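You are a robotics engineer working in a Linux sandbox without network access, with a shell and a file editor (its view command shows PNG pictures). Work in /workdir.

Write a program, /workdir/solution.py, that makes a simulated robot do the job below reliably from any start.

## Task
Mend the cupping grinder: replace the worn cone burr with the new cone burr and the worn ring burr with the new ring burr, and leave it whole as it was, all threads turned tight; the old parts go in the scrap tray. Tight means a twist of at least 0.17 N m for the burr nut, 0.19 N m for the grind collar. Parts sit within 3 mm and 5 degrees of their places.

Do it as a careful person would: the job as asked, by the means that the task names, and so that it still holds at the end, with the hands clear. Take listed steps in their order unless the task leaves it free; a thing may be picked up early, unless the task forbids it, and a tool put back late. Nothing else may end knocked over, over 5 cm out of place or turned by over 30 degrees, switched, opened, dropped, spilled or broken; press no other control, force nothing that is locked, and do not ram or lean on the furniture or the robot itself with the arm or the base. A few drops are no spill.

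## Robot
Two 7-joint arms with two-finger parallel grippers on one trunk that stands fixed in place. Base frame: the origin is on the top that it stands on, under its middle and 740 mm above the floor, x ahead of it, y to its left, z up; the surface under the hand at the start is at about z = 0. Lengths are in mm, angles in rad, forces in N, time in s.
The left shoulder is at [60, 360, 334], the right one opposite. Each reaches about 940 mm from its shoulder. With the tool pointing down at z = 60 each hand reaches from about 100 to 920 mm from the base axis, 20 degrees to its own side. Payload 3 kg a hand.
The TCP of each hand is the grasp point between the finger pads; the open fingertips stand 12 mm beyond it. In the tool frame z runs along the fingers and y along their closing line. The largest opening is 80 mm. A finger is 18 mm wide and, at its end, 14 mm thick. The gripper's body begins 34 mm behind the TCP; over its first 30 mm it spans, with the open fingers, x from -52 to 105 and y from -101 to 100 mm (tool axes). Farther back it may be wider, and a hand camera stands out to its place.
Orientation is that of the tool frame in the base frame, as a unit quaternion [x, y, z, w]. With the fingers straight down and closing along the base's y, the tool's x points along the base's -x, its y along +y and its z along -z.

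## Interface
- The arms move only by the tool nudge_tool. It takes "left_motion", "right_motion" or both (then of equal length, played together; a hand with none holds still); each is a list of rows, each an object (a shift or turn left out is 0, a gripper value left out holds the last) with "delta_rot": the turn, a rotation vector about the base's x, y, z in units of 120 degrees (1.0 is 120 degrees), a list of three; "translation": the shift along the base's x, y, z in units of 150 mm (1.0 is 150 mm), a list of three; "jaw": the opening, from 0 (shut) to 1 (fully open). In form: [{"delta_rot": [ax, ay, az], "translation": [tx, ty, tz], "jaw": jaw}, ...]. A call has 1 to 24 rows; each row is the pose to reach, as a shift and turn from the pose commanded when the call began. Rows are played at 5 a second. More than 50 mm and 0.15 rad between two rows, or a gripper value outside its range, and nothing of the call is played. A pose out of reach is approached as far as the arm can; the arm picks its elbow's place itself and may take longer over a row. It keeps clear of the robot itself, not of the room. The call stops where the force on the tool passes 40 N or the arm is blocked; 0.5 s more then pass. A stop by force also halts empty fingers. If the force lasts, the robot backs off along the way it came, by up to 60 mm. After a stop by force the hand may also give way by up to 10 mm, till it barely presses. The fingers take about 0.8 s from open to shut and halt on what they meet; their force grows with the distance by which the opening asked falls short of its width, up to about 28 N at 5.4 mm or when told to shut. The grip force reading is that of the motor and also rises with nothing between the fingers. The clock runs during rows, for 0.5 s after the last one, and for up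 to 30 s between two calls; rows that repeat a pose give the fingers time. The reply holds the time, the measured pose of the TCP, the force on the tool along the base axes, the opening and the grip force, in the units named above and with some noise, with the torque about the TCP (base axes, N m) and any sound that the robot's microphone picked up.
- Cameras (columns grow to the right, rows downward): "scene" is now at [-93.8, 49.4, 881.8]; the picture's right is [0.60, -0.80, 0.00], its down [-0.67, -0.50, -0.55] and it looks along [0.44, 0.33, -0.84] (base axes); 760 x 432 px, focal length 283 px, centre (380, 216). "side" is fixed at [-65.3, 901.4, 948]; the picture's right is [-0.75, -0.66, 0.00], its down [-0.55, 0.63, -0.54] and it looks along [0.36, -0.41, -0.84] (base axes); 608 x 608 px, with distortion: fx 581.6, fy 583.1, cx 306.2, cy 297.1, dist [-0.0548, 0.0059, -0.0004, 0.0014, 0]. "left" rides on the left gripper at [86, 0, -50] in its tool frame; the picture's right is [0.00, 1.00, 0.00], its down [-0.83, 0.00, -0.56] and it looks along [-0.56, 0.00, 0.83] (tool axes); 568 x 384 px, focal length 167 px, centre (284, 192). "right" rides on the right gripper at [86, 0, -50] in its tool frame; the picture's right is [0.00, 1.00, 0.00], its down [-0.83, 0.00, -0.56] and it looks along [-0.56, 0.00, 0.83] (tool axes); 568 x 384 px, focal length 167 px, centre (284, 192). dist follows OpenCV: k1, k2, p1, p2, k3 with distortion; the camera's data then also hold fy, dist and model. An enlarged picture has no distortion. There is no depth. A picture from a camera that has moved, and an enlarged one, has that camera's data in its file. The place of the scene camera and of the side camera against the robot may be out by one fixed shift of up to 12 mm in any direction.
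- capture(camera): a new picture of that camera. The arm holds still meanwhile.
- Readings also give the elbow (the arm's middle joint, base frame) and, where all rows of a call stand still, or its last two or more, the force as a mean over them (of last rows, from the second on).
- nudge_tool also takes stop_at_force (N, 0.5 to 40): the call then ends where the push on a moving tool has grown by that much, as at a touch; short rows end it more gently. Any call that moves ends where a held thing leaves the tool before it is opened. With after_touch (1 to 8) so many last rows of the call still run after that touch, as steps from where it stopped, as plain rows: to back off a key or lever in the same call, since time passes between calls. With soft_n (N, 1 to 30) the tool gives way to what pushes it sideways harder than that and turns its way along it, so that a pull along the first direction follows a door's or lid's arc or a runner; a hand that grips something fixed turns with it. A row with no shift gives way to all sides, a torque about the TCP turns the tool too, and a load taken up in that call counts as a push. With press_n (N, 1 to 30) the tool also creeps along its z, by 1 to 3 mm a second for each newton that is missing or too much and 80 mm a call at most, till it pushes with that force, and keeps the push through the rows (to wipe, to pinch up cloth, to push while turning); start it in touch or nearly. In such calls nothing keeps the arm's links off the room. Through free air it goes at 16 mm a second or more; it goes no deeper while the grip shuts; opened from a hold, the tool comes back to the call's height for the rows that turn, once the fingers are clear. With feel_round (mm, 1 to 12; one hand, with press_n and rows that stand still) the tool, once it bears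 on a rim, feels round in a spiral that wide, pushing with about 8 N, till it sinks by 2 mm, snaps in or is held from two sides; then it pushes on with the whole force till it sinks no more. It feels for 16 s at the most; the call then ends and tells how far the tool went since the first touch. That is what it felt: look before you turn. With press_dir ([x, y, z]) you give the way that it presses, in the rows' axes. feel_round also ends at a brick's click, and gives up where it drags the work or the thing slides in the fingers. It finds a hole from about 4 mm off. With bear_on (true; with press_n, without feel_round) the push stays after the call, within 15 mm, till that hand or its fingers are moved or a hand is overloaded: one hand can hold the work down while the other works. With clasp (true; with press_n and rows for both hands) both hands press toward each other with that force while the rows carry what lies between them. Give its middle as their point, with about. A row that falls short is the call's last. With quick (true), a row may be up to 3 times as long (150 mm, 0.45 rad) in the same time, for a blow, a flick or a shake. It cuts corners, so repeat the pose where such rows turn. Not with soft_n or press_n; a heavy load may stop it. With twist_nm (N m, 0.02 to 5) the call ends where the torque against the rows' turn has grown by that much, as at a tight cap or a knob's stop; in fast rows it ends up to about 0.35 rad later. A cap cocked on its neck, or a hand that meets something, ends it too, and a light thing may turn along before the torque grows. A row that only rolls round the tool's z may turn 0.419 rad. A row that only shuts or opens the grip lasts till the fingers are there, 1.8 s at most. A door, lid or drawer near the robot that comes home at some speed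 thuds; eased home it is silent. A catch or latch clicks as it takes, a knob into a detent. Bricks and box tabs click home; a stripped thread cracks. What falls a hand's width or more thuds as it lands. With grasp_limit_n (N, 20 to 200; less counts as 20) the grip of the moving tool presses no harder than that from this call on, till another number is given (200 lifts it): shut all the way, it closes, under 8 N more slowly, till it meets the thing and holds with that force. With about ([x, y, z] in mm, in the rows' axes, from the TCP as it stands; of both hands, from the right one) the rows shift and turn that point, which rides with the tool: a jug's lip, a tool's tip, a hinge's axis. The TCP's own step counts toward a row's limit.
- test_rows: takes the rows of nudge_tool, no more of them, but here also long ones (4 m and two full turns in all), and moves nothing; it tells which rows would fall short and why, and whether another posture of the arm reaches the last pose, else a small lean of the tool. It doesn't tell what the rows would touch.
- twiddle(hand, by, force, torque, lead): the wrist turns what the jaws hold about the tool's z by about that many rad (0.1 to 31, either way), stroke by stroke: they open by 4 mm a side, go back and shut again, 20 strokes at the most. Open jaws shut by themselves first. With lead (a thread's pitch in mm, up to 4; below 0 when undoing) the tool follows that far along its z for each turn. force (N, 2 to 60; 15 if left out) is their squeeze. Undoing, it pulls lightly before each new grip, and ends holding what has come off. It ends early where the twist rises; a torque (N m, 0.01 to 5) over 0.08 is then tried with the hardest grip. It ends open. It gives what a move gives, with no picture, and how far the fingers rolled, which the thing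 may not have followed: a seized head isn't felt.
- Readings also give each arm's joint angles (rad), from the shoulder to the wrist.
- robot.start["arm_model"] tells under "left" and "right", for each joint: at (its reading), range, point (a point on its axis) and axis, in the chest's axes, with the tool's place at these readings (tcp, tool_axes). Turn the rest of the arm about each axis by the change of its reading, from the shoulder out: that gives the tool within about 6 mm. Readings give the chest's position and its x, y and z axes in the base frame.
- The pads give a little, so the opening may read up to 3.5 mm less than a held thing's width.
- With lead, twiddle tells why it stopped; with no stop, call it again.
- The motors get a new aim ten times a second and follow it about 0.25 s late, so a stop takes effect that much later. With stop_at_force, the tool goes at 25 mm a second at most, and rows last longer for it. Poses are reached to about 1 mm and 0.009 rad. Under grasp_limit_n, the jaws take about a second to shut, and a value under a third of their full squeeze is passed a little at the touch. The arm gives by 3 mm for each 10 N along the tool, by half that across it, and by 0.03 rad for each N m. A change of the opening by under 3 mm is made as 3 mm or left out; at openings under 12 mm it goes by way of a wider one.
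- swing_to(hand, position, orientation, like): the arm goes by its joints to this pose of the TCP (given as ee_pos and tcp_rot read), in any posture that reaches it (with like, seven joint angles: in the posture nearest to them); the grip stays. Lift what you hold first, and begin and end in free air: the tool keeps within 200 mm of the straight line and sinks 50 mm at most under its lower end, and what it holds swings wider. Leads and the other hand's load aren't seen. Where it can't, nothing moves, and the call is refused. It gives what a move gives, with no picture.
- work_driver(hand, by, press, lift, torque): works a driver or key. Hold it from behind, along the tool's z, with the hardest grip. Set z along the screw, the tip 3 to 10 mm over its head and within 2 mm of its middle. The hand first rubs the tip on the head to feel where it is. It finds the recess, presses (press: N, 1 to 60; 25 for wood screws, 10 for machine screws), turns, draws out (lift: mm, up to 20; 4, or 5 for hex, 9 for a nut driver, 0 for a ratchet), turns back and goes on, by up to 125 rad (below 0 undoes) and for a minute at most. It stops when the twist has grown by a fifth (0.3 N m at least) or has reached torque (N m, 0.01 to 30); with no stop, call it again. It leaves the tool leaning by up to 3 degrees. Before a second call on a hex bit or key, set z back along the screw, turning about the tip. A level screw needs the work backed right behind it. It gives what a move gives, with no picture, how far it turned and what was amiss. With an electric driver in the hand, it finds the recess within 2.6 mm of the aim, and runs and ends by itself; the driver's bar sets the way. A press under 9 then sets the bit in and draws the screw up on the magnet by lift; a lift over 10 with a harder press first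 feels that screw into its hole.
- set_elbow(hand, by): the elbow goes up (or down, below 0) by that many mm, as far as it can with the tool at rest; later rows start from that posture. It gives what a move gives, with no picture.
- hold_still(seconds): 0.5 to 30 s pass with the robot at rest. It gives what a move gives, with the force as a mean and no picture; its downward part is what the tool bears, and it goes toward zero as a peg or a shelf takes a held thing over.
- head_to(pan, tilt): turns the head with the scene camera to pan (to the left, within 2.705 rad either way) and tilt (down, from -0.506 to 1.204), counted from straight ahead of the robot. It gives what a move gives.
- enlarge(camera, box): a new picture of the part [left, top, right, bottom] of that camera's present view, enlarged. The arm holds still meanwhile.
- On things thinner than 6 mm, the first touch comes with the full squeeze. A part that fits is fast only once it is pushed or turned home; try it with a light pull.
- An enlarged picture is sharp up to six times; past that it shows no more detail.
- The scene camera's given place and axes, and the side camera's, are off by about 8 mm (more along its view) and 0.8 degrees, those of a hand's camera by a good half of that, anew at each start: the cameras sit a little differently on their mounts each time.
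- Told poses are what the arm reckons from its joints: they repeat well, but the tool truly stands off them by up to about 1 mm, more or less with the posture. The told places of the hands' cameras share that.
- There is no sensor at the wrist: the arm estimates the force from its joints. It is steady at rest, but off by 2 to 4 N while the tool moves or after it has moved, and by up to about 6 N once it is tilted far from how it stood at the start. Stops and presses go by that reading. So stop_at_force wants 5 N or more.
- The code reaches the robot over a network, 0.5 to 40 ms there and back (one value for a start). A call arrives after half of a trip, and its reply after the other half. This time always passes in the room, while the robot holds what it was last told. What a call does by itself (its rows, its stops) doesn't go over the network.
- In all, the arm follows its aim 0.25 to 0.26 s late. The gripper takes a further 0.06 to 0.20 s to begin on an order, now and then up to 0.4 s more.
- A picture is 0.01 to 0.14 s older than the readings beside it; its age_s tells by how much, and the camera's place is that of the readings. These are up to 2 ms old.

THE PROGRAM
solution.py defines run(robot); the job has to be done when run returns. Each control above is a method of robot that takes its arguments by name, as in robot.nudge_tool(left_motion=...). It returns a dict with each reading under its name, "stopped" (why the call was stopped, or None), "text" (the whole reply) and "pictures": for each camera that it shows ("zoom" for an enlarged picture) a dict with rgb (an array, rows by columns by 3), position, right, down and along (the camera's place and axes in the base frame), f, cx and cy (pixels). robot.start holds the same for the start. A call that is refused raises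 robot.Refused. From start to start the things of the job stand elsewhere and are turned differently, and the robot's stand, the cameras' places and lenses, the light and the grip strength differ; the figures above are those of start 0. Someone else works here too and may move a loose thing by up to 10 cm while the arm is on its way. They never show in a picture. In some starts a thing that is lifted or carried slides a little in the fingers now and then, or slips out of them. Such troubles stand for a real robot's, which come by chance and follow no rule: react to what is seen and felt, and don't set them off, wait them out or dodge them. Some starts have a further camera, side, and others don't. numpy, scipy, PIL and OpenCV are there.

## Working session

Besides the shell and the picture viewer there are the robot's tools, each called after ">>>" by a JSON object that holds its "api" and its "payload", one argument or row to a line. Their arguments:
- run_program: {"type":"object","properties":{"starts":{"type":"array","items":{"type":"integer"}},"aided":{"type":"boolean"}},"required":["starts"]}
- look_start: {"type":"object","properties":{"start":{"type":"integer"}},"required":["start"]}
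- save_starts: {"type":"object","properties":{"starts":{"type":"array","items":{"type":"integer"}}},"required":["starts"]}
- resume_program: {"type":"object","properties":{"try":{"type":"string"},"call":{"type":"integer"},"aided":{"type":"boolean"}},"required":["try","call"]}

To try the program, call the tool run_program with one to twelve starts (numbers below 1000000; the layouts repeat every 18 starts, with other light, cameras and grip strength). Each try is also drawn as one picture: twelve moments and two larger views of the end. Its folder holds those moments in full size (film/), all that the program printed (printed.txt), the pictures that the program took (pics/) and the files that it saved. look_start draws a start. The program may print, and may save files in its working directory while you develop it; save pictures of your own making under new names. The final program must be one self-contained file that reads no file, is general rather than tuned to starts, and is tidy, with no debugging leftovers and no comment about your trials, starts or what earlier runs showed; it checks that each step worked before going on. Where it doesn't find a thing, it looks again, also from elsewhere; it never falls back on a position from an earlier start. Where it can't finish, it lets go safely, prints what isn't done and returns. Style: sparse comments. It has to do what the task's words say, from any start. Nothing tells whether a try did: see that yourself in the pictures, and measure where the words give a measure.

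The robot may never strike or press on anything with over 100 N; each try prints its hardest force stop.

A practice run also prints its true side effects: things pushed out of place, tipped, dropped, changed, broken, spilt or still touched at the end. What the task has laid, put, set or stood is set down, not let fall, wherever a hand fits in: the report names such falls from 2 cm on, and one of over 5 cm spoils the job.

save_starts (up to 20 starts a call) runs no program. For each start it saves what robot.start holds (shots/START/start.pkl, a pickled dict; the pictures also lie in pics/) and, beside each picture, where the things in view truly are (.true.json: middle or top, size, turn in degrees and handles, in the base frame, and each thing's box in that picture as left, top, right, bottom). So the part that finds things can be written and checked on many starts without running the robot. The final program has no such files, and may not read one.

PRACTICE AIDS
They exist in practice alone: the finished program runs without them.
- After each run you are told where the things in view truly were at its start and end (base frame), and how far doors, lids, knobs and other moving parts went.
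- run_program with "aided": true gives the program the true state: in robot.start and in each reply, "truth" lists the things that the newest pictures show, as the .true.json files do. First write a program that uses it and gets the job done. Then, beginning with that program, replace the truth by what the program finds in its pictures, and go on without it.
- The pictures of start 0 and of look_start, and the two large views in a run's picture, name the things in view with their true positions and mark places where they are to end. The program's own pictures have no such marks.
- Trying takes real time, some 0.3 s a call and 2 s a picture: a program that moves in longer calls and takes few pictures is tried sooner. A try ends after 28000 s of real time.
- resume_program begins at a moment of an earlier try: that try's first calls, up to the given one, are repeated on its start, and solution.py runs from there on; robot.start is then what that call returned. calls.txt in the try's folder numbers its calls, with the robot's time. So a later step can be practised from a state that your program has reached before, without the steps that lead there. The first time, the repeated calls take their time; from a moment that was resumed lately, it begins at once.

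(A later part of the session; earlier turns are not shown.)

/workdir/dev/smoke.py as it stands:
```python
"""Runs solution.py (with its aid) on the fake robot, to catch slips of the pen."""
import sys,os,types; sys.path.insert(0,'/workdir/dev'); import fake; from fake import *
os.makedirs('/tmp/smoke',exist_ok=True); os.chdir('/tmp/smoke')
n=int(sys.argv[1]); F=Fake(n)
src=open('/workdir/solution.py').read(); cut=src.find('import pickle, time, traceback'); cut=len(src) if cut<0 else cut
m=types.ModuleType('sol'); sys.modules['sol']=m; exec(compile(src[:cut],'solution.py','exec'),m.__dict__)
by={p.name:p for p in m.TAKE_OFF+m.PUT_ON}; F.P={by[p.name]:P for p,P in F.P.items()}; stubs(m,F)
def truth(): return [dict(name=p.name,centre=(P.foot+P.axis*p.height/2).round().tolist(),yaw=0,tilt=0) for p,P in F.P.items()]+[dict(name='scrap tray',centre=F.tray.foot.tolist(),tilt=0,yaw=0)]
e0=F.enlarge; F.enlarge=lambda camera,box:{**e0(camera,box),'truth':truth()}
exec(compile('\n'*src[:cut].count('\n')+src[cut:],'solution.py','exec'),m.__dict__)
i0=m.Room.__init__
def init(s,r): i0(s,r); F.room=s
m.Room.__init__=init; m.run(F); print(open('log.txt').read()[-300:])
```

```bash
cd /workdir && sed -n 1,270p src/g_job.py
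```

```text
# ---------------------------------------------------------------- holds

YAWS = np.arange(24) * TURN / 24
LEANS = (0, 0.3, -0.3, 0.5, -0.5, 0.65, -0.65, 0.8, -0.8)


def gape(width):
    return max(width + 14, 30)


def grasps(part, pose):
    """Ways to take the part, as (position, frame, cost); one that is to be used is best taken along its axis."""
    point, _, wall = part.hold(pose)
    lying = abs(pose.axis[2]) < 0.85
    yaws = np.arctan2(pose.axis[1], pose.axis[0]) + np.array([0, np.pi]) if lying else YAWS
    options = []
    for yaw, lean in product(yaws, (0,) if pose.on_grinder or wall and not lying else LEANS):
        rot = tool_down(yaw, lean)
        position = point - max(part.grip + 3 - part.height, 0) * rot[:, 2] - wall * rot[:, 1] + 4 * abs(lean) * UP
        position[2] = max(position[2], part.under(pose)[2] + 1.5 + 12 * np.cos(lean) + 9 * abs(np.sin(lean)))
        bent = abs(lean) if part.worn else angle_between(-rot[:, 2], pose.axis)
        over_lugs = (part.lugs and not lying) * max(abs(pose.lug @ rot[:, 1]) - 0.55, 0)
        options.append((position, rot, 3 * (bent > 0.1) + 8 * bent + 12 * over_lugs))
    return options


def upright_at(part, held, goal, rot):
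    """The tool's pose, near rot, that has the held part upright at goal."""
    rot = swivel(rot @ held.axis, UP) @ rot
    if part.lugs:
        rot = spin(UP, wrap(angle_about(UP, rot @ held.lug, goal.lug), np.pi)) @ rot
    return goal.foot - rot @ held.foot, rot


def placings(part, held, goal):
    """Ways to put the held part at goal; on the table it may be left to tip into one of its rests."""
    bent = np.arctan2(held.axis[0], -held.axis[2])
    if goal.on_grinder:
        return [(*upright_at(part, held, goal, tool_down(yaw)), 0) for yaw in YAWS if abs(bent) < 0.15]
    options = []
    for lean in (np.clip(bent, -0.8, 0.8), *LEANS):
        tilt = abs(wrap(bent - lean))
        short, rest = min((abs(tilt - rest), rest) for rest in part.rests)
        if short < 0.5 * np.arctan2(2 * part.sole, part.height):
            options += [(goal.foot - part.under(held.moved(rot, 0)), rot, 12 * short + 8 * rest * (not part.worn))
                        for rot in (tool_down(yaw, lean) for yaw in YAWS)]
    return options


def agree(part, pose, other):
    return (norm(pose.foot - other.foot) < 3 and angle_between(pose.axis, other.axis) < 0.09
            and (not part.lugs or pose.tilt > 0.3 or abs(pose.lug @ other.lug) > np.cos(0.14)))


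# ---------------------------------------------------------------- the job

class Job:
    def __init__(self, robot):
        self.room = Room(robot)
        self.shunned = []
        self.steps = ([(self.scrap if part.worn else self.remove, part) for part in TAKE_OFF]
                      + [(self.install, part) for part in PUT_ON])

    # ---- finding things

    def find_grinder(self):
        """The grinder's axis, roughly, and the head camera's view of the table."""
        room = self.room
        for pan, tilt in (room.readings["head pan, tilt"], (0.0, 1.0), (0.7, 1.0), (-0.7, 1.0)):
            room.call("head_to", pan=pan, tilt=tilt)
            wide = View(room.call("capture", camera="scene")["pictures"]["scene"])
            middle = wide.eye + wide.axes[:, 2] * (LID.seat - wide.eye[2]) / wide.axes[2, 2]
            for aside in (0, 300, -300):
                spot = at_height(middle + aside * wide.axes[:, 0] + 60 * unit(at_height(wide.axes[:, 2], 0)), LID.seat)
                view, places = View(room.enlarge("scene", wide, spot, 240)), grid(spot, 300, 100)
                pose = find_part(view, LID, [Pose(place) for place in places[view.shows(places)]], 55, 0.55)
                if pose:
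                    return at_height(pose.foot, 0), wide
        raise Trouble("the grinder was not found")

    def calibrate(self, arm, part):
        """Learn how the hand's camera sits, from views of one part from all sides."""
        pose, sightings = self.room.poses[part], []
        for turn, (rise, yaw) in product((0, 1), ((130, 0), (55, 0), (55, 2.1), (130, 2.1), (130, -2.1), (55, -2.1))):
            spot, half = pose.foot + part.face * pose.axis, 50 if len(sightings) < 3 else 20
            try:
                arm.hover(part.hold(pose)[0] + rise * UP, yaw + turn)
            except OutOfReach:
                continue
            view = arm.look(spot, part.size + half)
            seen = find_part(view, part, [pose.shifted(z * UP) for z in range(-16, 17, 4)], half, 0.4)
            if seen is None:
                continue
            sightings.append((view, seen.foot + part.face * seen.axis))
            mount, place, misses = solve_mount(sightings, spot[2])
            if norm(misses).max() > 1.5:
                del sightings[norm(misses).argmax()]
                continue
            arm.mount, pose = mount, pose.shifted(place - spot)
            if len(sightings) == 6:
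                break
        if len(sightings) < 4:
            arm.mount = None
            raise Trouble(f"the {part.name} does not show well enough")
        arm.lens.remount(arm.mount)
        self.room.poses[part] = pose
        if part is LID and pose.on_grinder:
            arm.axis = self.room.axis = at_height(pose.foot, 0)

    def inspect(self, arm, part, pose, need=0.4):
        """The part's pose as the hand's camera sees it near pose, or None."""
        view = arm.look(part.middle(pose), part.size + 18)
        rests = [] if pose.on_grinder else part.resting(part.under(pose), part.rests)
        seen = find_part(view, part, [pose, *rests], 18, need)
        if seen and part.lugs and seen.tilt < 0.3:
            seen = find_lugs(view, seen)
        return seen and self.room.settled(part, seen)

    def pick_out(self, view, part, cells, tilts):
        """The part's pose if it is on one of the cells; what looks like it is checked enlarged."""
        rough = is_rough(view, cells, 22)
        poses = [pose for cell, shows in zip(cells, rough) for pose in part.resting(cell, tilts if shows else (0,))]
        for _ in range(3):
            found = find_part(view, part, poses, 18, 0.3)
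            seen = found and self.inspect(self.room.active, part, found, 0.5)
            if seen or not found:
                return seen
            poses = [pose for pose in poses if norm(part.middle(pose) - part.middle(found)) > 35]
        return None

    def search(self, parts, centre, upright=False):
        """Look over the table, from ever new places, till the parts and the tray are known."""
        room = self.room
        for part in parts:
            room.poses.pop(part, None)
        for radius, leaning in ((470, ()), (470, ()), (750, (0.35, 0.7))):
            for view, cells in room.sweep(centre, radius):
                room.tray = room.tray or find_tray(view, cells.mean(0), 330)
                for part in parts:
                    tilts = (0,) if upright and not leaning else part.rests + leaning
                    seen = part not in room.poses and self.pick_out(view, part, cells, tilts)
                    if seen:
                        room.poses[part] = seen
                if room.tray and all(part in room.poses for part in parts):
                    return
        raise Trouble("not found: " + (", ".join(part.name for part in parts if part not in room.poses) or "scrap tray"))

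    def search_grinder(self, part, need):
        """Tells whether the part is seen on the grinder, in its seat or not."""
        room, arm = self.room, self.room.active
        heights = np.arange(part.seat, part.entry + 4, 4)
        poses = [pose for z in heights for pose in part.resting(at_height(room.axis, z), (0, 0.2))]
        for yaw in (0, 2.1, -2.1):
            with suppress(OutOfReach):
                arm.hover(at_height(room.axis, part.entry + part.grip + 40), yaw)
                seen = find_part(arm.look(at_height(room.axis, part.entry), part.size + 35), part, poses, 20, need)
                if seen and seen.on_grinder:
                    room.poses[part] = self.inspect(arm, part, seen) or seen
                    return True
        return False

    def find_again(self, part, last):
        if last[2] < 100 or norm((last - self.room.axis)[:2]) > 70 or not self.search_grinder(part, 0.5):
            try:
                self.search([part], last)
            except Trouble:
                if not self.search_grinder(part, 0.35):
                    raise

    def locate(self, arm, part, pose):
        """See where the part is that should be at pose; tells whether it showed from where the hand was."""
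        self.room.poses[part] = pose
        first = seen = self.inspect(arm, part, pose)
        if seen is None:
            arm.failed.append((arm.position + HOVER * arm.rot[:, 2], arm.rot))
            with suppress(OutOfReach):
                others = [each for each in grasps(part, pose) if each[1][:, 0] @ arm.rot[:, 0] < 0.6]
                arm.travel(others, HOVER + 20, None, pose.on_grinder, part)
                seen = self.inspect(arm, part, pose)
        if seen:
            self.room.poses[part] = seen
        else:
            self.find_again(part, pose.foot)
        return first is not None

    def tray_stays(self, arm):
        """Tells whether the tray is where it was; if not, finds it and what was in it again."""
        room, before = self.room, self.room.tray
        inside = [part for part, pose in room.poses.items() if room.in_tray(part.under(pose))]
        room.tray = find_tray(arm.look(before.foot, 200), before.foot, 220)
        if room.tray is None:
            self.search([], before.foot)
        stays = norm(room.tray.foot - before.foot) < 8 and abs(room.tray.lug @ before.lug) > np.cos(0.1)
        if inside and not stays:
            self.search(inside, room.tray.foot)
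        return stays

    def survey(self):
        room = self.room
        for arm in room.arms:
            arm.park()
        rough_axis, overview = self.find_grinder()
        room.axis = rough_axis
        room.poses = {part: room.seat(part) for part in TAKE_OFF}
        for arm in sorted(room.arms, key=lambda each: -self.effort(each, LID, room.seat(LID))):
            with suppress(Trouble):
                self.calibrate(arm, LID)
            room.poses = {part: room.seat(part) for part in TAKE_OFF}
        if all(arm.axis is None for arm in room.arms):
            raise Trouble("the grinder cannot be seen from near")
        with suppress(OutOfReach):
            room.active.hover(at_height(room.axis, 385), 0)
        room.leaflet = find_leaflet(room.active.look(room.axis, np.inf), room.axis)
        room.note_clutter(overview.moved(np.eye(3), room.axis - rough_axis))
        self.search([NEW_CONE, NEW_RING], room.axis, upright=True)

    # ---- taking

    def effort(self, arm, part, pose, options=None):
        """How awkward the best of the options, or of the grasps, is for the arm; infinite if it has none."""
        options = grasps(part, pose) if options is None else options
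        ranked = arm.postures(options, self.room.obstacles(arm, pose.on_grinder, part), part.width + 8, HOVER, 1)
        return ranked[0][0] if ranked else np.inf

    def serves(self, arm, part, goal, held=None):
        """The arm's effort to put the part at goal, held as given or else straight."""
        held = held or Pose(np.array([0, part.wall, part.grip]), -UP)
        return np.inf if goal.on_grinder and arm.axis is None else self.effort(arm, part, goal, placings(part, held, goal))

    def sight(self, part, goal):
        """Bring a hand over the part till it shows where it was last seen. Gives arm, position and frame."""
        room = self.room

        def cost(arm):
            onward = min(self.serves(arm, part, goal), 12) if goal else 0
            return self.effort(arm, part, room.poses[part]) + onward + (arm is not room.active)

        for _ in range(8):
            arm = min(room.arms, key=cost)
            if arm.mount is None:
                self.calibrate(arm, part)
            pose = room.poses[part]
            position, rot, _ = arm.travel(grasps(part, pose), HOVER, gape(part.hold(pose)[1]), pose.on_grinder, part)
            if self.locate(arm, part, pose) and agree(part, pose, room.poses[part]):
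                return arm, position + room.poses[part].foot - pose.foot, rot
        raise Trouble(f"the {part.name} cannot be seen well")

    def grasp(self, part, goal):
        """Shut a hand on the part. Gives the arm."""
        for _ in range(4):
            arm, position, rot = self.sight(part, goal)
            pose = self.room.poses[part]
            width = part.hold(pose)[1]
            arm.stay(opening=gape(width))
            if part.pitch and pose.on_grinder:
                arm.roll(-arm.roll_left(-1))
                rot = tool_down(yaw_of(arm.rot))
            with suppress(OutOfReach):
                arm.reach(position - 22 * rot[:, 2], rot)
                arm.feel(position, 4)
                if norm(arm.position - position) < 2.5:
                    arm.stay(opening=0)
                    if arm.grips(width):
                        return arm
                    arm.stay(opening=gape(width))
            arm.failed.append((position, rot))
            arm.move(position - HOVER * rot[:, 2] - arm.target[0])
        raise Trouble(f"the {part.name} cannot be gripped")

    def take(self, part, goal):
```

```bash
cd /workdir && sed -n 270,520p src/g_job.py; cat dev/aid.py dev/build.sh
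```

```text
    def take(self, part, goal):
        """Grip the part, undo it if it is screwed on, and lift it clear. Gives the arm."""
        room = self.room
        arm = self.grasp(part, goal)
        pose = room.poses[part]
        if part is WORN_RING and room.slots is None:
            room.slots = pose.lug
        point, _, wall = part.hold(pose)
        held = pose.moved(arm.rot.T, -arm.rot.T @ arm.position)
        held.foot[1] += wall - (point - arm.position) @ arm.rot[:, 1]
        if part.pitch and pose.on_grinder:
            self.unscrew(arm, part, pose.foot)
        arm.part, arm.held, arm.width = part, held, arm.opening
        del room.poses[part]
        arm.move((part.entry + 25 - arm.carried.foot[2] if pose.on_grinder else HOVER) * UP, step=12)
        self.check_hold(arm)
        return arm

    def unscrew(self, arm, part, foot):
        """Turn the gripped part, stroke by stroke, till it follows a light pull."""
        while foot[2] < part.seat + (part.turns + 5) * part.pitch:
            angle = arm.roll_left(1)
            arm.roll(angle, part.pitch)
            foot = foot + part.pitch * angle / TURN * UP
            if not arm.move(4 * UP, step=2, settle=2) and arm.position[2] > arm.target[0][2] - 1.5:
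                return
            arm.move((foot[2] + part.grip - arm.target[0][2]) * UP)
            self.regrip(arm, part, foot, -1)
        raise Trouble(f"the {part.name} does not come off")

    @staticmethod
    def regrip(arm, part, foot, way):
        """Let go, wind the wrist that way, and grip the part again."""
        arm.stay(opening=gape(part.width))
        arm.roll(way * arm.roll_left(way))
        arm.reach(foot + part.grip * UP, tool_down(yaw_of(arm.rot)))
        arm.stay(opening=0)
        if not arm.grips(part.width):
            raise Trouble(f"the {part.name} is not between the fingers")

    @staticmethod
    def check_hold(arm):
        """See that the part is still held, and how it sits in the fingers."""
        part, pose = arm.part, arm.carried
        if not arm.grips(arm.width):
            raise Trouble(f"the {part.name} has slipped")
        pose = find_held(arm.look(part.middle(pose), part.size + 10), part, pose) or pose
        arm.held = pose.moved(arm.rot.T, -arm.rot.T @ arm.position)

    # ---- putting

    def bring(self, arm, goal, rise):
        """Carry the held part to rise over goal, and anew if it has swung in the fingers on the way."""
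        for _ in range(3):
            before = arm.held
            arm.travel(placings(arm.part, before, goal), rise, arm.width + 7, goal.on_grinder)
            self.check_hold(arm)
            if angle_between(before.axis, arm.held.axis) < 0.08:
                return

    def set_down(self, arm, place):
        """Lower the part that was brought over place and let go; tells whether it came to bear at that height."""
        part, rot = arm.part, arm.target[1]
        position = place - part.under(arm.held.moved(rot, 0))
        arm.reach(position + 25 * UP, rot)
        arm.feel(position + 4 * UP, 4)
        if not (arm.position[2] < position[2] + 6 and arm.feel(position - 8 * UP) and arm.position[2] < position[2] + 4.5):
            arm.reach(position + HOVER * UP, rot)
            return False
        pose = arm.carried
        arm.let_go()
        self.locate(arm, part, pose)
        return True

    def lay_aside(self, arm, takers):
        """Set the held part down where the takers can get it."""
        for _ in range(12):
            spot = Pose(self.room.free_spot(arm.part, takers, self.shunned))
            with suppress(OutOfReach):
                if all(self.serves(each, arm.part, spot) < 3.5 for each in takers):
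                    self.bring(arm, spot, HOVER)
                    if self.set_down(arm, spot.foot):
                        return
            self.shunned.append(spot.foot)
        raise Trouble(f"there is no room for the {arm.part.name}")

    def insert(self, arm, seat):
        """Lower the held part onto the grinder till it bears in its seat or on its thread."""
        part = arm.part
        entry, leeway = part.entry - part.seat, 3.5 + (part.turns + 1) * part.pitch
        self.bring(arm, seat, entry + 25)
        if part.pitch:
            arm.roll(arm.roll_left(1))
        for turn in (0, 0.1, -0.1, 0.2, -0.2):
            position, rot = upright_at(part, arm.held, Pose(seat.foot, UP, spin(UP, turn) @ seat.lug), arm.target[1])
            arm.reach(position + (entry + 5) * UP, rot)
            arm.feel(position - 3 * UP)
            if arm.position[2] > position[2] + leeway:
                arm.stay(press_n=8, feel_round=3)
            if arm.position[2] < position[2] + leeway:
                return
            arm.move((position[2] + entry + 20 - arm.target[0][2]) * UP, step=12)
            self.check_hold(arm)
        raise Trouble(f"the {part.name} does not go on")

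    def screw_on(self, arm, part, seat):
        """Run the part down its thread, then go on by small turns till it proves tight several times running."""
        ahead = (part.turns - 0.3) * TURN
        while ahead > 0.1:
            angle = min(ahead, arm.roll_left(-1))
            arm.roll(-angle, part.pitch, about=seat.foot)
            ahead -= angle
            self.regrip(arm, part, seat.foot + part.pitch * (ahead / TURN + 0.5) * UP, 1)
        test, angle, times = (self.nut_stays, 3.5, 3) if part is NUT else (self.collar_resists, 0.5, 2)
        proofs = 0
        for _ in range(int(4 * TURN / angle) + times):
            if arm.roll_left(-1) < angle:
                self.regrip(arm, part, seat.foot, 1)
            proofs = proofs + 1 if test(arm, angle) else 0
            if proofs == times:
                return
        raise Trouble(f"the {part.name} does not get tight")

    @staticmethod
    def nut_stays(arm, angle):
        """Turn on; tells whether the nut is so fast that its corners force the turning fingers apart."""
        openings = [arm.opening]
        for _ in range(8):
            arm.roll(-0.13)
            openings.append(arm.opening)
        arm.roll(8 * 0.13 - angle, NUT.pitch, 0.3)
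        return min(np.ptp(openings[:5]), np.ptp(openings[4:])) > 0.25

    @staticmethod
    def collar_resists(arm, angle):
        """Turn on; tells whether the collar bears a lasting twist, by what goes of it when the fingers open."""
        arm.roll(-angle, COLLAR.pitch, 0.1)
        loaded = arm.twist
        arm.stay(opening=gape(COLLAR.width))
        twist = loaded - arm.twist
        arm.stay(opening=0)
        return twist > 0.26

    # ---- the steps

    def fetch(self, part, goal):
        """Get the part into a hand that can put it at goal, setting it down on the way if need be."""
        for _ in range(6):
            arm = self.take(part, goal)
            if self.serves(arm, part, goal, arm.held) < np.inf:
                return arm
            self.lay_aside(arm, [arm] if self.serves(arm, part, goal) < np.inf else self.room.arms)
        raise Trouble(f"no hand gets a good hold of the {part.name}")

    def remove(self, part):
        if self.room.poses[part].on_grinder:
            arm = self.take(part, None)
            self.lay_aside(arm, [arm])

    def tray_spot(self, part, arms):
        """The free place in the tray that one of the arms reaches best."""
        tray, free = self.room.tray, np.maximum(TRAY_SIZE / 2 - part.radius - 18, 0)
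        spots = [tray.foot + tray.frame @ [*(free * way), TRAY_FLOOR] for way in product((1, -1), (0, 1, -1))]

        def cost(spot):
            crowded = max(part.size + 8 - distances(spot + 10 * UP, self.room.things()), 0)
            return 3 * crowded + min(20, *(self.serves(arm, part, Pose(spot)) for arm in arms))

        return Pose(min(spots, key=cost))

    def scrap(self, part):
        room = self.room
        if not room.in_tray(part.under(room.poses[part])):
            arm = self.fetch(part, self.tray_spot(part, room.arms))
            for _ in range(5):
                spot = self.tray_spot(part, [arm])
                self.bring(arm, spot, HOVER)
                over = arm.position
                if not self.tray_stays(arm):
                    continue
                if norm(arm.position - over) > 2:
                    self.bring(arm, spot, HOVER)
                if self.set_down(arm, spot.foot):
                    self.tray_stays(room.active)
                    break
        if part not in room.poses or not room.in_tray(part.under(room.poses[part])):
            raise Trouble(f"the {part.name} is not in the scrap tray")

    def install(self, part):
        room = self.room
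        arm = self.fetch(part, room.seat(part))
        seat = room.seat(part).shifted(arm.axis - room.axis)
        self.insert(arm, seat)
        if part.pitch:
            arm.part, room.poses[part] = None, seat
            self.screw_on(arm, part, seat)
        arm.let_go()
        self.locate(arm, part, seat)
        if not agree(part, room.poses[part], seat):
            raise Trouble(f"the {part.name} is not in its place")

    def free_hands(self):
        """Set down what is still held, or else open the hand and draw it back."""
        arm = next((each for each in self.room.arms if each.part), self.room.active)
        if arm and arm.part and arm.grips(arm.width):
            arm.move(HOVER * UP, step=12)
            self.lay_aside(arm, [arm])
        elif arm:
            arm.let_go()

    def recover(self, part):
        room = self.room
        last = next((arm.carried for arm in room.arms if arm.part), room.poses.get(part, room.seat(part))).foot
        held = any(arm.part and arm.grips(arm.width) for arm in room.arms)
        self.free_hands()
        if not held:
            self.find_again(part, last)

    def persist(self, step, part):
        for _ in range(6):
            with suppress(Trouble):
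                return step(part)
            self.recover(part)
        return step(part)

    def work(self):
        self.survey()
        while self.steps:
            self.persist(*self.steps[0])
            del self.steps[0]


def run(robot):
    job = Job(robot)
    try:
        job.work()
    except Exception as error:
        print(f"Stopped because {error}. Not done:", ", ".join(f"{step.__name__} the {part.name}" for step, part in job.steps))
        with suppress(Trouble):
            job.free_hands()
    for arm in job.room.arms:
        with suppress(Trouble):
            arm.park()
import pickle, time, traceback, builtins
np.set_printoptions(precision=2, suppress=True, linewidth=200)
LOG = open('log.txt', 'w', buffering=1)
def print(*a): builtins.print(*a, file=LOG)
D = dict(n=0, truth=[], rec=[], known={}, t0=time.time(), notes=[], fmax=0)
PARTS = {p.name: p for p in TAKE_OFF + PUT_ON}
def f1(v): return '[' + ' '.join('%.1f' % x for x in v) + ']'
def f2(v): return '[' + ' '.join('%.2f' % x for x in v) + ']'
_T = Trouble.__init__
def tinit(self, *a):
    _T(self, *a)
    if type(self) is Trouble: print('  TROUBLE', *a); D['notes'].append(f"#{D['n']} {a[0]}")
Trouble.__init__ = tinit
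_call = Room.call
def call(self, control, **a):
    D['n'] += 1; D['room'] = self
    try: r = _call(self, control, **a)
    except Trouble as e:
        D['n'] -= 1
        if control == 'swing_to':
            arm = [x for x in self.arms if x.name == a['hand']][0]
            print(f"  #{D['n']} REFUSED {arm.name[0]} {f1(arm.position)}->{f1(a['position'])} q={f2(arm.joints)}->{f2(a['like'])} {arm.part and arm.part.name}")
        else: print(f"  #{D['n']} REFUSED {e}")
        raise
    if 'pictures' in r and r['pictures']:
        D['truth'] = r.get('truth') or []; D['k'] = D.get('k', 0) + 1
        for t in D['truth']: D['known'][t['name']] = t
    if control in ('nudge_tool', 'swing_to'):
        h = a.get('hand') or ('left' if 'left_motion' in a else 'right'); arm = [x for x in self.arms if x.name == h][0]
        extra = [l for l in r['text'].split('\n') if l and not l.startswith(('left_', 'right_', 'chest', 'head pan', 'time', 'left joints', 'right joints', 'stopped', 'stops so far'))]
        if control == 'swing_to': what = 'swing e=' + f1(arm.position - a['position']) + ' dq=%.2f' % abs(arm.joints - a['like']).max()
        else:
            rows = a[h + '_motion']; x = rows[-1]
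            what = f"n{len(rows)} d={f1(np.array(x['translation'])*150)} rz={x['delta_rot'][2]*TURN/3:.2f}" + (f" jaw={x['jaw']*80:.0f}" if 'jaw' in x else '') + ''.join(f' {k[:5]}={v}' for k, v in a.items() if 'motion' not in k)
        s = r['stopped'] or ''
        print(f"  #{D['n']} t={r['time']:.0f} {h[0]} {what} p={f1(arm.position)} yaw={yaw_of(arm.rot):.2f} tilt={angle_between(arm.rot[:,2],-UP):.2f} F={f1(arm.read('contact_force'))} Tz={arm.twist:.2f} o={arm.opening} g={arm.read('grip_force'):.0f} m={arm.chain.margin(arm.joints):.2f}",
              ('TOUCH' if 'as was asked' in s else 'STOP ' + s[:120]) if s else '', ' | '.join(extra)[:200])
        if s and 'as was asked' not in s and 'left the tool' not in s: D['notes'].append(f"#{D['n']} {s[:90]}")
    return r
Room.call = call
_init = View.__init__
def init(self, picture, mount=None, hand=None, ground=None):
    _init(self, picture, mount, hand, ground); self.n, self.k, self.truth, self.mount = D['n'], D.get('k'), D['truth'], mount
    self.cam = D['room'].active.name if hand is not None else 'scene'
View.__init__ = init
def tr(view, name): return next((t for t in view.truth if t['name'] == name), None)
def rec(kind, view, **k): D['rec'].append(dict(kind=kind, n=view.n, pic=view.k, cam=view.cam, hand=view.hand, mount=view.mount, ground=view.ground, truth=view.truth, known=dict(D['known']), **k))
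def pd(p): return p and (p.foot.copy(), p.axis.copy(), p.lug.copy())
def say(t): return 'unlisted' if t is None else f"{f1(t['centre'])} yaw={t['yaw']:.0f} tilt={t['tilt']}"
_match = match
def match(*a):
    r = _match(*a); D['s'] = r[1]; return r
_part = find_part
def find_part(view, part, poses, half, need):
    D['s'] = 0; r = _part(view, part, poses, half, need); t = tr(view, part.name)
    rec('part', view, part=part.name, poses=[pd(p) for p in poses] if len(poses) < 140 else None, places=np.unique(np.round([part.under(p) for p in poses], 2), axis=0), half=half, need=need, got=pd(r), s=D['s'])
    if r or t or len(poses) < 100: print(f"  V{view.n} {part.name} n={len(poses)} half={half} s={D['s']:.2f}/{need} got={f1(part.middle(r)) + ' tilt=%.0f' % np.degrees(r.tilt) if r else None} truth={say(t)} err={f1(part.middle(r) - t['centre']) if r and t else ''}")
    return r
_lugs = find_lugs
def find_lugs(view, pose):
    r = _lugs(view, pose); t = min((t for t in view.truth if 'ring burr' in t['name']), key=lambda t: norm(t['centre'] - pose.foot), default=None); rec('lugs', view, part=t and t['name'], pose=pd(pose))
    print(f"  V{view.n} lugs {np.degrees(np.arctan2(r.lug[1], r.lug[0])) % 180:.0f} truth={t and t['yaw'] % 180}")
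    return r
_held = find_held
def find_held(view, part, pose):
    r = _held(view, part, pose); t = tr(view, part.name); rec('held', view, part=part.name, pose=pd(pose), got=pd(r)); R = view.hand[1]; mid = part.middle
    print(f"  V{view.n} held {part.name} s={D['s']:.2f}", r and f"moved={f1((mid(r) - mid(pose)) @ R)} tilt={np.degrees(r.tilt):.1f} (was {np.degrees(pose.tilt):.1f})", t and f"err={f1((mid(r or pose) - t['centre']) @ R)} {say(t)} lug={np.degrees(np.arctan2(pose.lug[1], pose.lug[0])):.0f}")
    return r
_tray = find_tray
def find_tray(view, near, half):
    r = _tray(view, near, half); t = tr(view, 'scrap tray'); rec('tray', view, near=near, half=half)
    if r or t: print(f"  V{view.n} tray", r and (f1(r.foot), round(np.degrees(np.arctan2(r.lug[1], r.lug[0]))) % 180), t and (t.get('top') or t['centre'], t['yaw'] % 180))
    return r
_leaf = find_leaflet
def find_leaflet(view, axis):
    r = _leaf(view, axis); t = D['known'].get('grinder leaflet'); rec('leaflet', view, axis=axis)
    print(f"  V{view.n} leaflet", r and (f1(r[0] + 96.5 * r[1]), round(np.degrees(np.arctan2(r[1][1], r[1][0]))) - 90), say(t))
    return r
_mount = solve_mount
def solve_mount(sightings, height):
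    r = _mount(sightings, height)
    if len(sightings) > 3: print(f"  MOUNT {f2(r[0] * [1, 1, 1, 100, 100, 100])} at={f2(r[1])} miss={f1(norm(r[2]))}")
    return r
def traced(name):
    f = getattr(Job, name)
    def g(self, *a, **k):
        print(f"{name} {[getattr(x, 'name', None) or (f1(x) if isinstance(x, np.ndarray) else '') for x in a]} #{D['n']} real={time.time() - D['t0']:.0f} cpu={time.process_time():.0f}")
        try: return f(self, *a, **k)
        except OutOfReach as e: print('  OUT', name, e); raise
    setattr(Job, name, g)
for _n in ('calibrate', 'search', 'search_grinder', 'take', 'set_down', 'lay_aside', 'insert', 'screw_on', 'unscrew', 'remove', 'scrap', 'install', 'recover'): traced(_n)
_recover = Job.recover
def recover(self, part): D['notes'].append(f"#{D['n']} recover {part.name}"); return _recover(self, part)
Job.recover = recover
_persist = Job.persist
def persist(self, step, part):
    r = self.room; k = len(D.setdefault('states', []))
    D['states'].append(dict(n=D['n'], left=len(self.steps), start={a: b for a, b in r.robot.start.items()} if not k else None, known=dict(D['known']),
        arms=[(a.mount, a.axis, a.target) for a in r.arms], active=r.active.name, room=(r.axis, r.leaflet, pd(r.tray), r.slots, r.clutter.data), poses={p.name: pd(x) for p, x in r.poses.items()}))
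    return _persist(self, step, part)
Job.persist = persist
def restore(robot, run_, n):
    S = pickle.load(open(f'/workdir/runs/{run_}/states.pkl', 'rb')); s = S[[s['n'] for s in S].index(n)]
    class First: start = S[0]['start']
    job = Job(First); r = job.room; r.robot = robot; D['room'] = r; D['n'] = s['n']; D['known'] = s['known']; r.call('hold_still', seconds=0.5)
    for a, (a.mount, a.axis, a.target) in zip(r.arms, s['arms']):
        if a.mount is not None: a.lens.remount(a.mount)
        if a.name == s['active']: r.active = a
    r.axis, r.leaflet, t, r.slots, c = s['room']; r.tray = Pose(*t); r.clutter = KDTree(c); r.poses = {PARTS[n]: Pose(*x) for n, x in s['poses'].items()}
    job.steps = job.steps[-s['left']:]
    return job
def watched(f, name):
    def g(arm, angle):
        r = f(arm, angle); print('  ', f.__name__, r); return r
    return staticmethod(g)
Job.nut_stays = watched(Job.nut_stays, 'burr nut'); Job.collar_resists = watched(Job.collar_resists, 'grind collar')
_work = Job.work
def work(self):
    try: _work(self); builtins.print('FINISHED', end=' ')
    except Exception as e:
        print('TRACE', ' > '.join(f'{x.name}:{x.lineno}' for x in traceback.extract_tb(e.__traceback__))); builtins.print('FAILED', repr(e), end=' '); raise
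Job.work = work
main = run
def run(robot):
    try: main(robot)
    finally:
        builtins.print(D['n'], 'calls, real', round(time.time() - D['t0']), '; '.join(D['notes'])[:700])
        pickle.dump(D['rec'], open('rec.pkl', 'wb')); pickle.dump(D.get('states'), open('states.pkl', 'wb'))
#!/bin/bash
# build.sh [extra dev files]: src + extras -> solution.py ; src -> dev/core.py
cd /workdir
python3 - "$@" <<'P'
import sys,glob
t='\n\n\n'.join(open(f).read().strip('\n') for f in sorted(glob.glob('src/*.py')))+'\n'
open('dev/core.py','w').write(t)
open('solution.py','w').write(t+''.join('\n\n'+open('dev/'+f).read() for f in sys.argv[1:]))
P
python3 -m py_compile solution.py
```

```bash
cd /workdir && dev/build.sh aid.py && cd dev && timeout 500 python3 smoke.py 5 | tail -3
```

```text
  #436 t=616 r swing e=[0.0 0.0 0.0] dq=0.00 p=[276.2 -696.4 520.0] yaw=-0.69 tilt=0.00 F=[0.0 0.0 0.0] Tz=0.00 o=31.0 g=0 m=0.96  
  #437 t=619 r swing e=[0.0 0.0 0.0] dq=0.00 p=[-100.2 -709.9 472.1] yaw=-1.20 tilt=0.00 F=[0.0 0.0 0.0] Tz=0.00 o=31.0 g=0 m=0.79  
```

>>> {"api": "run_program", "payload": {
  "starts": [54,55,56,58,59,60,62,63,65,67,69,70],
  "aided": true
}}

```text
start 54: the program ran to its end; ended at 876 s after 544 calls; force stops 4, the hardest at 56 N; side effects: none; picture: runs/026_start54/film.png
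truly, at the start (base frame, mm): new cone burr middle [181.0, 697.0, 11.0], turned -49.0 degrees; new ring burr middle [368.0, 564.0, 11.0], turned 19.0 degrees; bean hopper middle [356.0, 400.0, 196.0], turned -90.0 degrees; hopper lid middle [356.0, 400.0, 245.0], turned -90.0 degrees; grind collar middle [356.0, 400.0, 144.0], turned -90.0 degrees; scrap tray top [320.0, 207.0, 4.0], turned -73.0 degrees; grinder leaflet middle [616.0, 431.0, 133.0], turned -98.0 degrees
truly, at the end (base frame, mm): new cone burr middle [436.0, 259.0, 11.0], turned 91.0 degrees; new ring burr middle [368.0, 564.0, 11.0], turned 19.0 degrees; bean hopper middle [215.0, 39.0, 42.0], turned 1.0 degrees; hopper lid middle [496.0, 80.0, 14.0], turned -135.0 degrees; burr nut middle [356.0, 400.0, 158.0], turned -90.0 degrees; grind collar middle [191.0, 569.0, 21.0], turned -142.0 degrees; worn ring burr middle [355.0, 401.0, 140.0], turned -90.0 degrees; scrap tray top [320.0, 207.0, 4.0], turned -73.0 degrees
FAILED Trouble('the new cone burr does not go on') 541 calls, real 1846 #175 something slipped from the left hand; #175 recover grind collar; #209 recover worn ring burr; #229 recover burr nut; #288 recover worn cone burr; #353 recover worn cone burr; #376 stopped in row 1 (left hand): the force on the tool passed its limit at 40 N (the readings; #376 the left hand met something; #376 recover new cone burr; #398 stopped in row 1 (left hand): the force on the tool passed its limit at 43 N (the readings; #398 the left hand met something; #398 recover new cone burr; #420 stopped in row 1 (left hand): the force on the tool passed its limit at 40 N (the readings; #420 the left hand met something; #420 recover new cone burr; #437 something slipped from the left hand;

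start 55: the program ran to its end; ended at 734 s after 505 calls; force stops 0; side effects: none; picture: runs/026_start55/film.png
truly, at the start (base frame, mm): new cone burr middle [297.0, 242.0, 11.0], turned 117.0 degrees; new ring burr middle [221.0, 179.0, 11.0], turned -25.0 degrees; bean hopper middle [306.0, 50.0, 196.0], turned -90.0 degrees; hopper lid middle [306.0, 50.0, 245.0], turned -90.0 degrees; grind collar middle [306.0, 50.0, 144.0], turned -90.0 degrees; scrap tray top [237.0, -217.0, 4.0], turned -59.0 degrees
truly, at the end (base frame, mm): new cone burr middle [306.0, 50.0, 140.0], turned 56.0 degrees; new ring burr middle [306.0, 50.0, 140.0], turned 91.0 degrees; bean hopper middle [326.0, -110.0, 42.0], turned -90.0 degrees; hopper lid middle [446.0, -190.0, 14.0], turned -90.0 degrees; burr nut middle [306.0, 50.0, 158.0], turned 83.0 degrees; grind collar middle [186.0, -70.0, 21.0], turned -32.0 degrees; worn cone burr middle [252.0, -243.0, 15.0], turned 165.0 degrees; worn ring burr middle [219.0, -204.0, 15.0], turned -135.0 degrees; scrap tray top [237.0, -217.0, 4.0], turned -59.0 degrees
FAILED Trouble('the new ring burr cannot be seen well') 503 calls, real 1340 #371 the new ring burr is not in its place; #371 recover new ring burr; #392 the new ring burr cannot be seen well; #392 recover new ring burr; #413 the new ring burr cannot be seen well; #413 recover new ring burr; #434 the new ring burr cannot be seen well; #434 recover new ring burr; #455 the new ring burr cannot be seen well; #455 recover new ring burr; #476 the new ring burr cannot be seen well; #476 recover new ring burr; #497 the new ring burr cannot be seen well

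start 56: the program ran to its end; ended at 878 s after 600 calls; force stops 0; side effects: none; picture: runs/026_start56/film.png
truly, at the start (base frame, mm): new cone burr middle [221.0, 166.0, 11.0], turned 61.0 degrees; new ring burr middle [195.0, 332.0, 11.0], turned 26.0 degrees; bean hopper middle [306.0, 50.0, 196.0], turned -90.0 degrees; hopper lid middle [306.0, 50.0, 245.0], turned -90.0 degrees; grind collar middle [306.0, 50.0, 144.0], turned -90.0 degrees; scrap tray top [295.0, -187.0, 4.0], turned -93.0 degrees; grinder leaflet middle [496.0, -48.0, 133.0], turned -94.0 degrees
truly, at the end (base frame, mm): new cone burr middle [306.0, 50.0, 140.0], turned -90.0 degrees; new ring burr middle [306.0, 51.0, 140.0], turned -91.0 degrees; bean hopper middle [386.0, -330.0, 42.0], turned 1.0 degrees; hopper lid middle [346.0, 271.0, 14.0], turned -90.0 degrees; burr nut middle [306.0, 50.0, 158.0], turned 134.0 degrees; grind collar middle [146.0, 111.0, 21.0], turned 21.0 degrees; worn cone burr middle [299.0, -158.0, 15.0], turned -105.0 degrees; worn ring burr middle [288.0, -211.0, 15.0], turned 120.0 degrees; scrap tray top [295.0, -187.0, 4.0], turned -93.0 degrees
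FAILED Trouble('the new ring burr cannot be seen well') 594 calls, real 1530 #430 the new ring burr cannot be seen well; #430 recover new ring burr; #463 the new ring burr cannot be seen well; #463 recover new ring burr; #504 the new ring burr is not in its place; #504 recover new ring burr; #525 the new ring burr cannot be seen well; #525 recover new ring burr; #546 the new ring burr cannot be seen well; #546 recover new ring burr; #567 the new ring burr cannot be seen well; #567 recover new ring burr; #588 the new ring burr cannot be seen well

start 58: the program ran to its end; ended at 778 s after 546 calls; force stops 1, the hardest at 40 N; side effects: none; picture: runs/026_start58/film.png
truly, at the start (base frame, mm): new cone burr middle [454.0, 126.0, 11.0], turned -130.0 degrees; new ring burr middle [311.0, 246.0, 11.0], turned 123.0 degrees; bean hopper middle [356.0, 100.0, 196.0], turned -90.0 degrees; hopper lid middle [356.0, 100.0, 245.0], turned -90.0 degrees; grind collar middle [356.0, 100.0, 144.0], turned -90.0 degrees; scrap tray top [342.0, -199.0, 4.0], turned -114.0 degrees; grinder leaflet middle [622.0, 138.0, 133.0], turned -97.0 degrees
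truly, at the end (base frame, mm): new cone burr middle [356.0, 100.0, 140.0], turned -132.0 degrees; new ring burr middle [356.0, 100.0, 140.0], turned 90.0 degrees; bean hopper middle [356.0, 101.0, 196.0], turned 106.0 degrees; hopper lid middle [356.0, 100.0, 245.0], turned -15.0 degrees; grind collar middle [356.0, 100.0, 144.0], turned 179.0 degrees; worn cone burr middle [332.0, -226.0, 15.0], turned 120.0 degrees; worn ring burr middle [354.0, -182.0, 15.0], turned -120.0 degrees; scrap tray top [342.0, -199.0, 4.0], turned -114.0 degrees
FINISHED 544 calls, real 1414 #357 stopped in row 9 (left hand): the force on the tool passed its limit at 40 N (the readings; #407 the new ring burr is not in its place; #407 recover new ring burr

start 59: the program ran to its end; ended at 621 s after 409 calls; force stops 0; side effects: none; picture: runs/026_start59/film.png
truly, at the start (base frame, mm): new cone burr middle [280.0, 305.0, 11.0], turned -77.0 degrees; new ring burr middle [167.0, 455.0, 11.0], turned -27.0 degrees; bean hopper middle [356.0, 100.0, 196.0], turned -90.0 degrees; hopper lid middle [356.0, 100.0, 245.0], turned -90.0 degrees; grind collar middle [356.0, 100.0, 144.0], turned -90.0 degrees; scrap tray top [392.0, -239.0, 4.0], turned -64.0 degrees; grinder leaflet middle [598.0, 169.0, 133.0], turned -87.0 degrees
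truly, at the end (base frame, mm): new cone burr middle [356.0, 100.0, 140.0], turned -92.0 degrees; new ring burr middle [167.0, 455.0, 11.0], turned -27.0 degrees; bean hopper middle [535.0, -180.0, 42.0], turned -105.0 degrees; hopper lid middle [296.0, -80.0, 14.0], turned -47.0 degrees; burr nut middle [356.0, 100.0, 158.0], turned -158.0 degrees; grind collar middle [376.0, 261.0, 21.0], turned -86.0 degrees; worn cone burr middle [378.0, -212.0, 15.0], turned 150.0 degrees; worn ring burr middle [405.0, -258.0, 15.0], turned -120.0 degrees; scrap tray top [392.0, -239.0, 4.0], turned -64.0 degrees
FAILED OutOfReach('the left arm cannot get there') 409 calls, real 1154 #359 recover new ring burr; #364 recover new ring burr; #368 recover new ring burr; #373 recover new ring burr; #386 recover new ring burr; #400 recover new ring burr

start 60: the program ran to its end; ended at 710 s after 477 calls; force stops 0; side effects: none; picture: runs/026_start60/film.png
truly, at the start (base frame, mm): new cone burr middle [250.0, 151.0, 11.0], turned -173.0 degrees; new ring burr middle [405.0, 105.0, 11.0], turned -103.0 degrees; bean hopper middle [356.0, 0.0, 196.0], turned -90.0 degrees; hopper lid middle [356.0, 0.0, 245.0], turned -90.0 degrees; grind collar middle [356.0, 0.0, 144.0], turned -90.0 degrees; scrap tray top [219.0, -202.0, 4.0], turned -69.0 degrees; grinder leaflet middle [586.0, 26.0, 133.0], turned -97.0 degrees
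truly, at the end (base frame, mm): new cone burr middle [356.0, 0.0, 140.0], turned -39.0 degrees; new ring burr middle [356.0, 0.0, 140.0], turned -90.0 degrees; bean hopper middle [356.0, 0.0, 196.0], turned -74.0 degrees; hopper lid middle [357.0, 0.0, 245.0], turned -135.0 degrees; grind collar middle [356.0, 0.0, 144.0], turned 51.0 degrees; worn cone burr middle [228.0, -232.0, 15.0], turned -165.0 degrees; worn ring burr middle [206.0, -184.0, 15.0], turned -120.0 degrees; scrap tray top [219.0, -202.0, 4.0], turned -69.0 degrees
FINISHED 475 calls, real 1392

start 62: the program ran to its end; ended at 705 s after 477 calls; force stops 0; side effects: none; picture: runs/026_start62/film.png
truly, at the start (base frame, mm): new cone burr middle [303.0, 245.0, 11.0], turned 163.0 degrees; new ring burr middle [204.0, 256.0, 11.0], turned 71.0 degrees; bean hopper middle [306.0, 50.0, 196.0], turned -90.0 degrees; hopper lid middle [306.0, 50.0, 245.0], turned -90.0 degrees; grind collar middle [306.0, 50.0, 144.0], turned -90.0 degrees; scrap tray top [191.0, -250.0, 4.0], turned -124.0 degrees; grinder leaflet middle [508.0, -74.0, 133.0], turned -81.0 degrees
truly, at the end (base frame, mm): new cone burr middle [306.0, 50.0, 140.0], turned 147.0 degrees; new ring burr middle [306.0, 50.0, 140.0], turned 89.0 degrees; bean hopper middle [306.0, 50.0, 196.0], turned 74.0 degrees; hopper lid middle [306.0, 50.0, 245.0], turned -135.0 degrees; grind collar middle [306.0, 50.0, 144.0], turned 155.0 degrees; worn cone burr middle [173.0, -278.0, 15.0], turned 120.0 degrees; worn ring burr middle [208.0, -237.0, 15.0], turned -120.0 degrees; scrap tray top [191.0, -250.0, 4.0], turned -124.0 degrees
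FINISHED 474 calls, real 1263

start 63: the program ran to its end; ended at 702 s after 479 calls; force stops 0; side effects: none; picture: runs/026_start63/film.png
truly, at the start (base frame, mm): new cone burr middle [235.0, 125.0, 11.0], turned -164.0 degrees; new ring burr middle [402.0, 293.0, 11.0], turned -27.0 degrees; bean hopper middle [356.0, 0.0, 196.0], turned -90.0 degrees; hopper lid middle [356.0, 0.0, 245.0], turned -90.0 degrees; grind collar middle [356.0, 0.0, 144.0], turned -90.0 degrees; scrap tray top [284.0, -196.0, 4.0], turned -91.0 degrees; grinder leaflet middle [579.0, -66.0, 133.0], turned -85.0 degrees
truly, at the end (base frame, mm): new cone burr middle [356.0, 0.0, 140.0], turned -15.0 degrees; new ring burr middle [356.0, 0.0, 140.0], turned 91.0 degrees; bean hopper middle [356.0, -1.0, 196.0], turned -16.0 degrees; hopper lid middle [356.0, 0.0, 245.0], turned -75.0 degrees; grind collar middle [356.0, 0.0, 144.0], turned 95.0 degrees; worn cone burr middle [285.0, -168.0, 15.0], turned 150.0 degrees; worn ring burr middle [275.0, -224.0, 15.0], turned -61.0 degrees; scrap tray top [283.0, -198.0, 4.0], turned -92.0 degrees
FINISHED 476 calls, real 1326 #58 stopped in row 4 (left hand): the arm was blocked (forearm on something outside); the comm

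start 65: the program ran to its end; ended at 602 s after 404 calls; force stops 0; side effects: none; picture: runs/026_start65/film.png
truly, at the start (base frame, mm): new cone burr middle [313.0, 520.0, 11.0], turned 172.0 degrees; new ring burr middle [97.0, 481.0, 11.0], turned -171.0 degrees; bean hopper middle [356.0, 200.0, 196.0], turned -90.0 degrees; hopper lid middle [356.0, 200.0, 245.0], turned -90.0 degrees; grind collar middle [356.0, 200.0, 144.0], turned -90.0 degrees; scrap tray top [414.0, -77.0, 4.0], turned -92.0 degrees; grinder leaflet middle [600.0, 121.0, 133.0], turned -92.0 degrees
truly, at the end (base frame, mm): new cone burr middle [356.0, 200.0, 140.0], turned -23.0 degrees; new ring burr middle [97.0, 481.0, 11.0], turned -171.0 degrees; bean hopper middle [156.0, 120.0, 42.0], turned -45.0 degrees; hopper lid middle [236.0, 0.0, 14.0], turned -120.0 degrees; burr nut middle [356.0, 200.0, 158.0], turned -66.0 degrees; grind collar middle [357.0, 60.0, 21.0], turned 158.0 degrees; worn cone burr middle [415.0, -108.0, 15.0], turned 0.0 degrees; worn ring burr middle [410.0, -56.0, 15.0], turned -150.0 degrees; scrap tray top [414.0, -77.0, 4.0], turned -92.0 degrees
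FAILED OutOfReach('the left arm cannot get there') 402 calls, real 1127 #371 recover new ring burr; #376 recover new ring burr; #380 recover new ring burr; #384 recover new ring burr; #388 recover new ring burr; #392 recover new ring burr

start 67: the program ran to its end; ended at 936 s after 623 calls; force stops 0; side effects: none; picture: runs/026_start67/film.png
truly, at the start (base frame, mm): new cone burr middle [304.0, 398.0, 11.0], turned 86.0 degrees; new ring burr middle [72.0, 114.0, 11.0], turned -14.0 degrees; bean hopper middle [256.0, 50.0, 196.0], turned -90.0 degrees; hopper lid middle [256.0, 50.0, 245.0], turned -90.0 degrees; grind collar middle [256.0, 50.0, 144.0], turned -90.0 degrees; scrap tray top [136.0, -220.0, 4.0], turned -63.0 degrees; grinder leaflet middle [444.0, 40.0, 133.0], turned -87.0 degrees
truly, at the end (base frame, mm): new cone burr middle [256.0, 50.0, 140.0], turned -94.0 degrees; new ring burr middle [256.0, 50.0, 140.0], turned 88.0 degrees; bean hopper middle [256.0, 210.0, 42.0], turned -45.0 degrees; hopper lid middle [416.0, -309.0, 14.0], turned 150.0 degrees; burr nut middle [256.0, 50.0, 158.0], turned 135.0 degrees; grind collar middle [276.0, -90.0, 21.0], turned -128.0 degrees; worn cone burr middle [164.0, -239.0, 15.0], turned -105.0 degrees; worn ring burr middle [121.0, -210.0, 15.0], turned -75.0 degrees; scrap tray top [136.0, -220.0, 4.0], turned -63.0 degrees
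FAILED Trouble('the new ring burr cannot be seen well') 614 calls, real 1760 #234 there is no room for the burr nut; #234 recover burr nut; #482 the new ring burr is not in its place; #482 recover new ring burr; #503 the new ring burr cannot be seen well; #503 recover new ring burr; #524 the new ring burr cannot be seen well; #524 recover new ring burr; #545 the new ring burr cannot be seen well; #545 recover new ring burr; #566 the new ring burr cannot be seen well; #566 recover new ring burr; #587 the new ring burr cannot be seen well; #587 recover new ring burr; #608 the new ring burr cannot be seen well

start 69: the program ran to its end; ended at 740 s after 509 calls; force stops 0; side effects: none; picture: runs/026_start69/film.png
truly, at the start (base frame, mm): new cone burr middle [238.0, 259.0, 11.0], turned 115.0 degrees; new ring burr middle [215.0, 436.0, 11.0], turned 36.0 degrees; bean hopper middle [356.0, 100.0, 196.0], turned -90.0 degrees; hopper lid middle [356.0, 100.0, 245.0], turned -90.0 degrees; grind collar middle [356.0, 100.0, 144.0], turned -90.0 degrees; scrap tray top [288.0, -199.0, 4.0], turned -98.0 degrees; grinder leaflet middle [587.0, -20.0, 133.0], turned -94.0 degrees
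truly, at the end (base frame, mm): new cone burr middle [356.0, 100.0, 140.0], turned 115.0 degrees; new ring burr middle [355.0, 100.0, 140.0], turned 90.0 degrees; bean hopper middle [357.0, 100.0, 196.0], turned -60.0 degrees; hopper lid middle [356.0, 100.0, 245.0], turned -26.0 degrees; grind collar middle [356.0, 100.0, 144.0], turned -139.0 degrees; worn cone burr middle [292.0, -170.0, 15.0], turned -45.0 degrees; worn ring burr middle [285.0, -225.0, 15.0], turned 26.0 degrees; scrap tray top [288.0, -199.0, 4.0], turned -98.0 degrees
FINISHED 504 calls, real 1389

start 70: the program ran to its end; ended at 464 s after 165 calls; force stops 0; side effects: burr collar is still touched; picture: runs/026_start70/film.png
truly, at the start (base frame, mm): new cone burr middle [49.0, 661.0, 11.0], turned -1.0 degrees; new ring burr middle [374.0, 550.0, 11.0], turned -20.0 degrees; bean hopper middle [306.0, 350.0, 196.0], turned -90.0 degrees; hopper lid middle [306.0, 350.0, 245.0], turned -90.0 degrees; grind collar middle [306.0, 350.0, 144.0], turned -90.0 degrees; scrap tray top [249.0, 144.0, 4.0], turned -101.0 degrees; grinder leaflet middle [512.0, 256.0, 133.0], turned -99.0 degrees
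truly, at the end (base frame, mm): new cone burr middle [49.0, 661.0, 11.0], turned -1.0 degrees; new ring burr middle [374.0, 550.0, 11.0], turned -20.0 degrees; bean hopper middle [185.0, 191.0, 42.0], turned 16.0 degrees; hopper lid middle [125.0, 151.0, 14.0], turned -90.0 degrees; burr nut middle [306.0, 350.0, 158.0], turned -90.0 degrees; grind collar middle [-101.0, -710.0, 461.0], turned -12.0 degrees; worn cone burr middle [306.0, 350.0, 140.0], turned -90.0 degrees; worn ring burr middle [306.0, 350.0, 140.0], turned -90.0 degrees; scrap tray top [249.0, 144.0, 4.0], turned -101.0 degrees
FAILED Trouble('there is no room for the grind collar') 161 calls, real 1626 #110 there is no room for the bean hopper; #110 recover bean hopper; #152 there is no room for the grind collar; #152 recover grind collar; #153 there is no room for the grind collar; #154 there is no room for the grind collar
```

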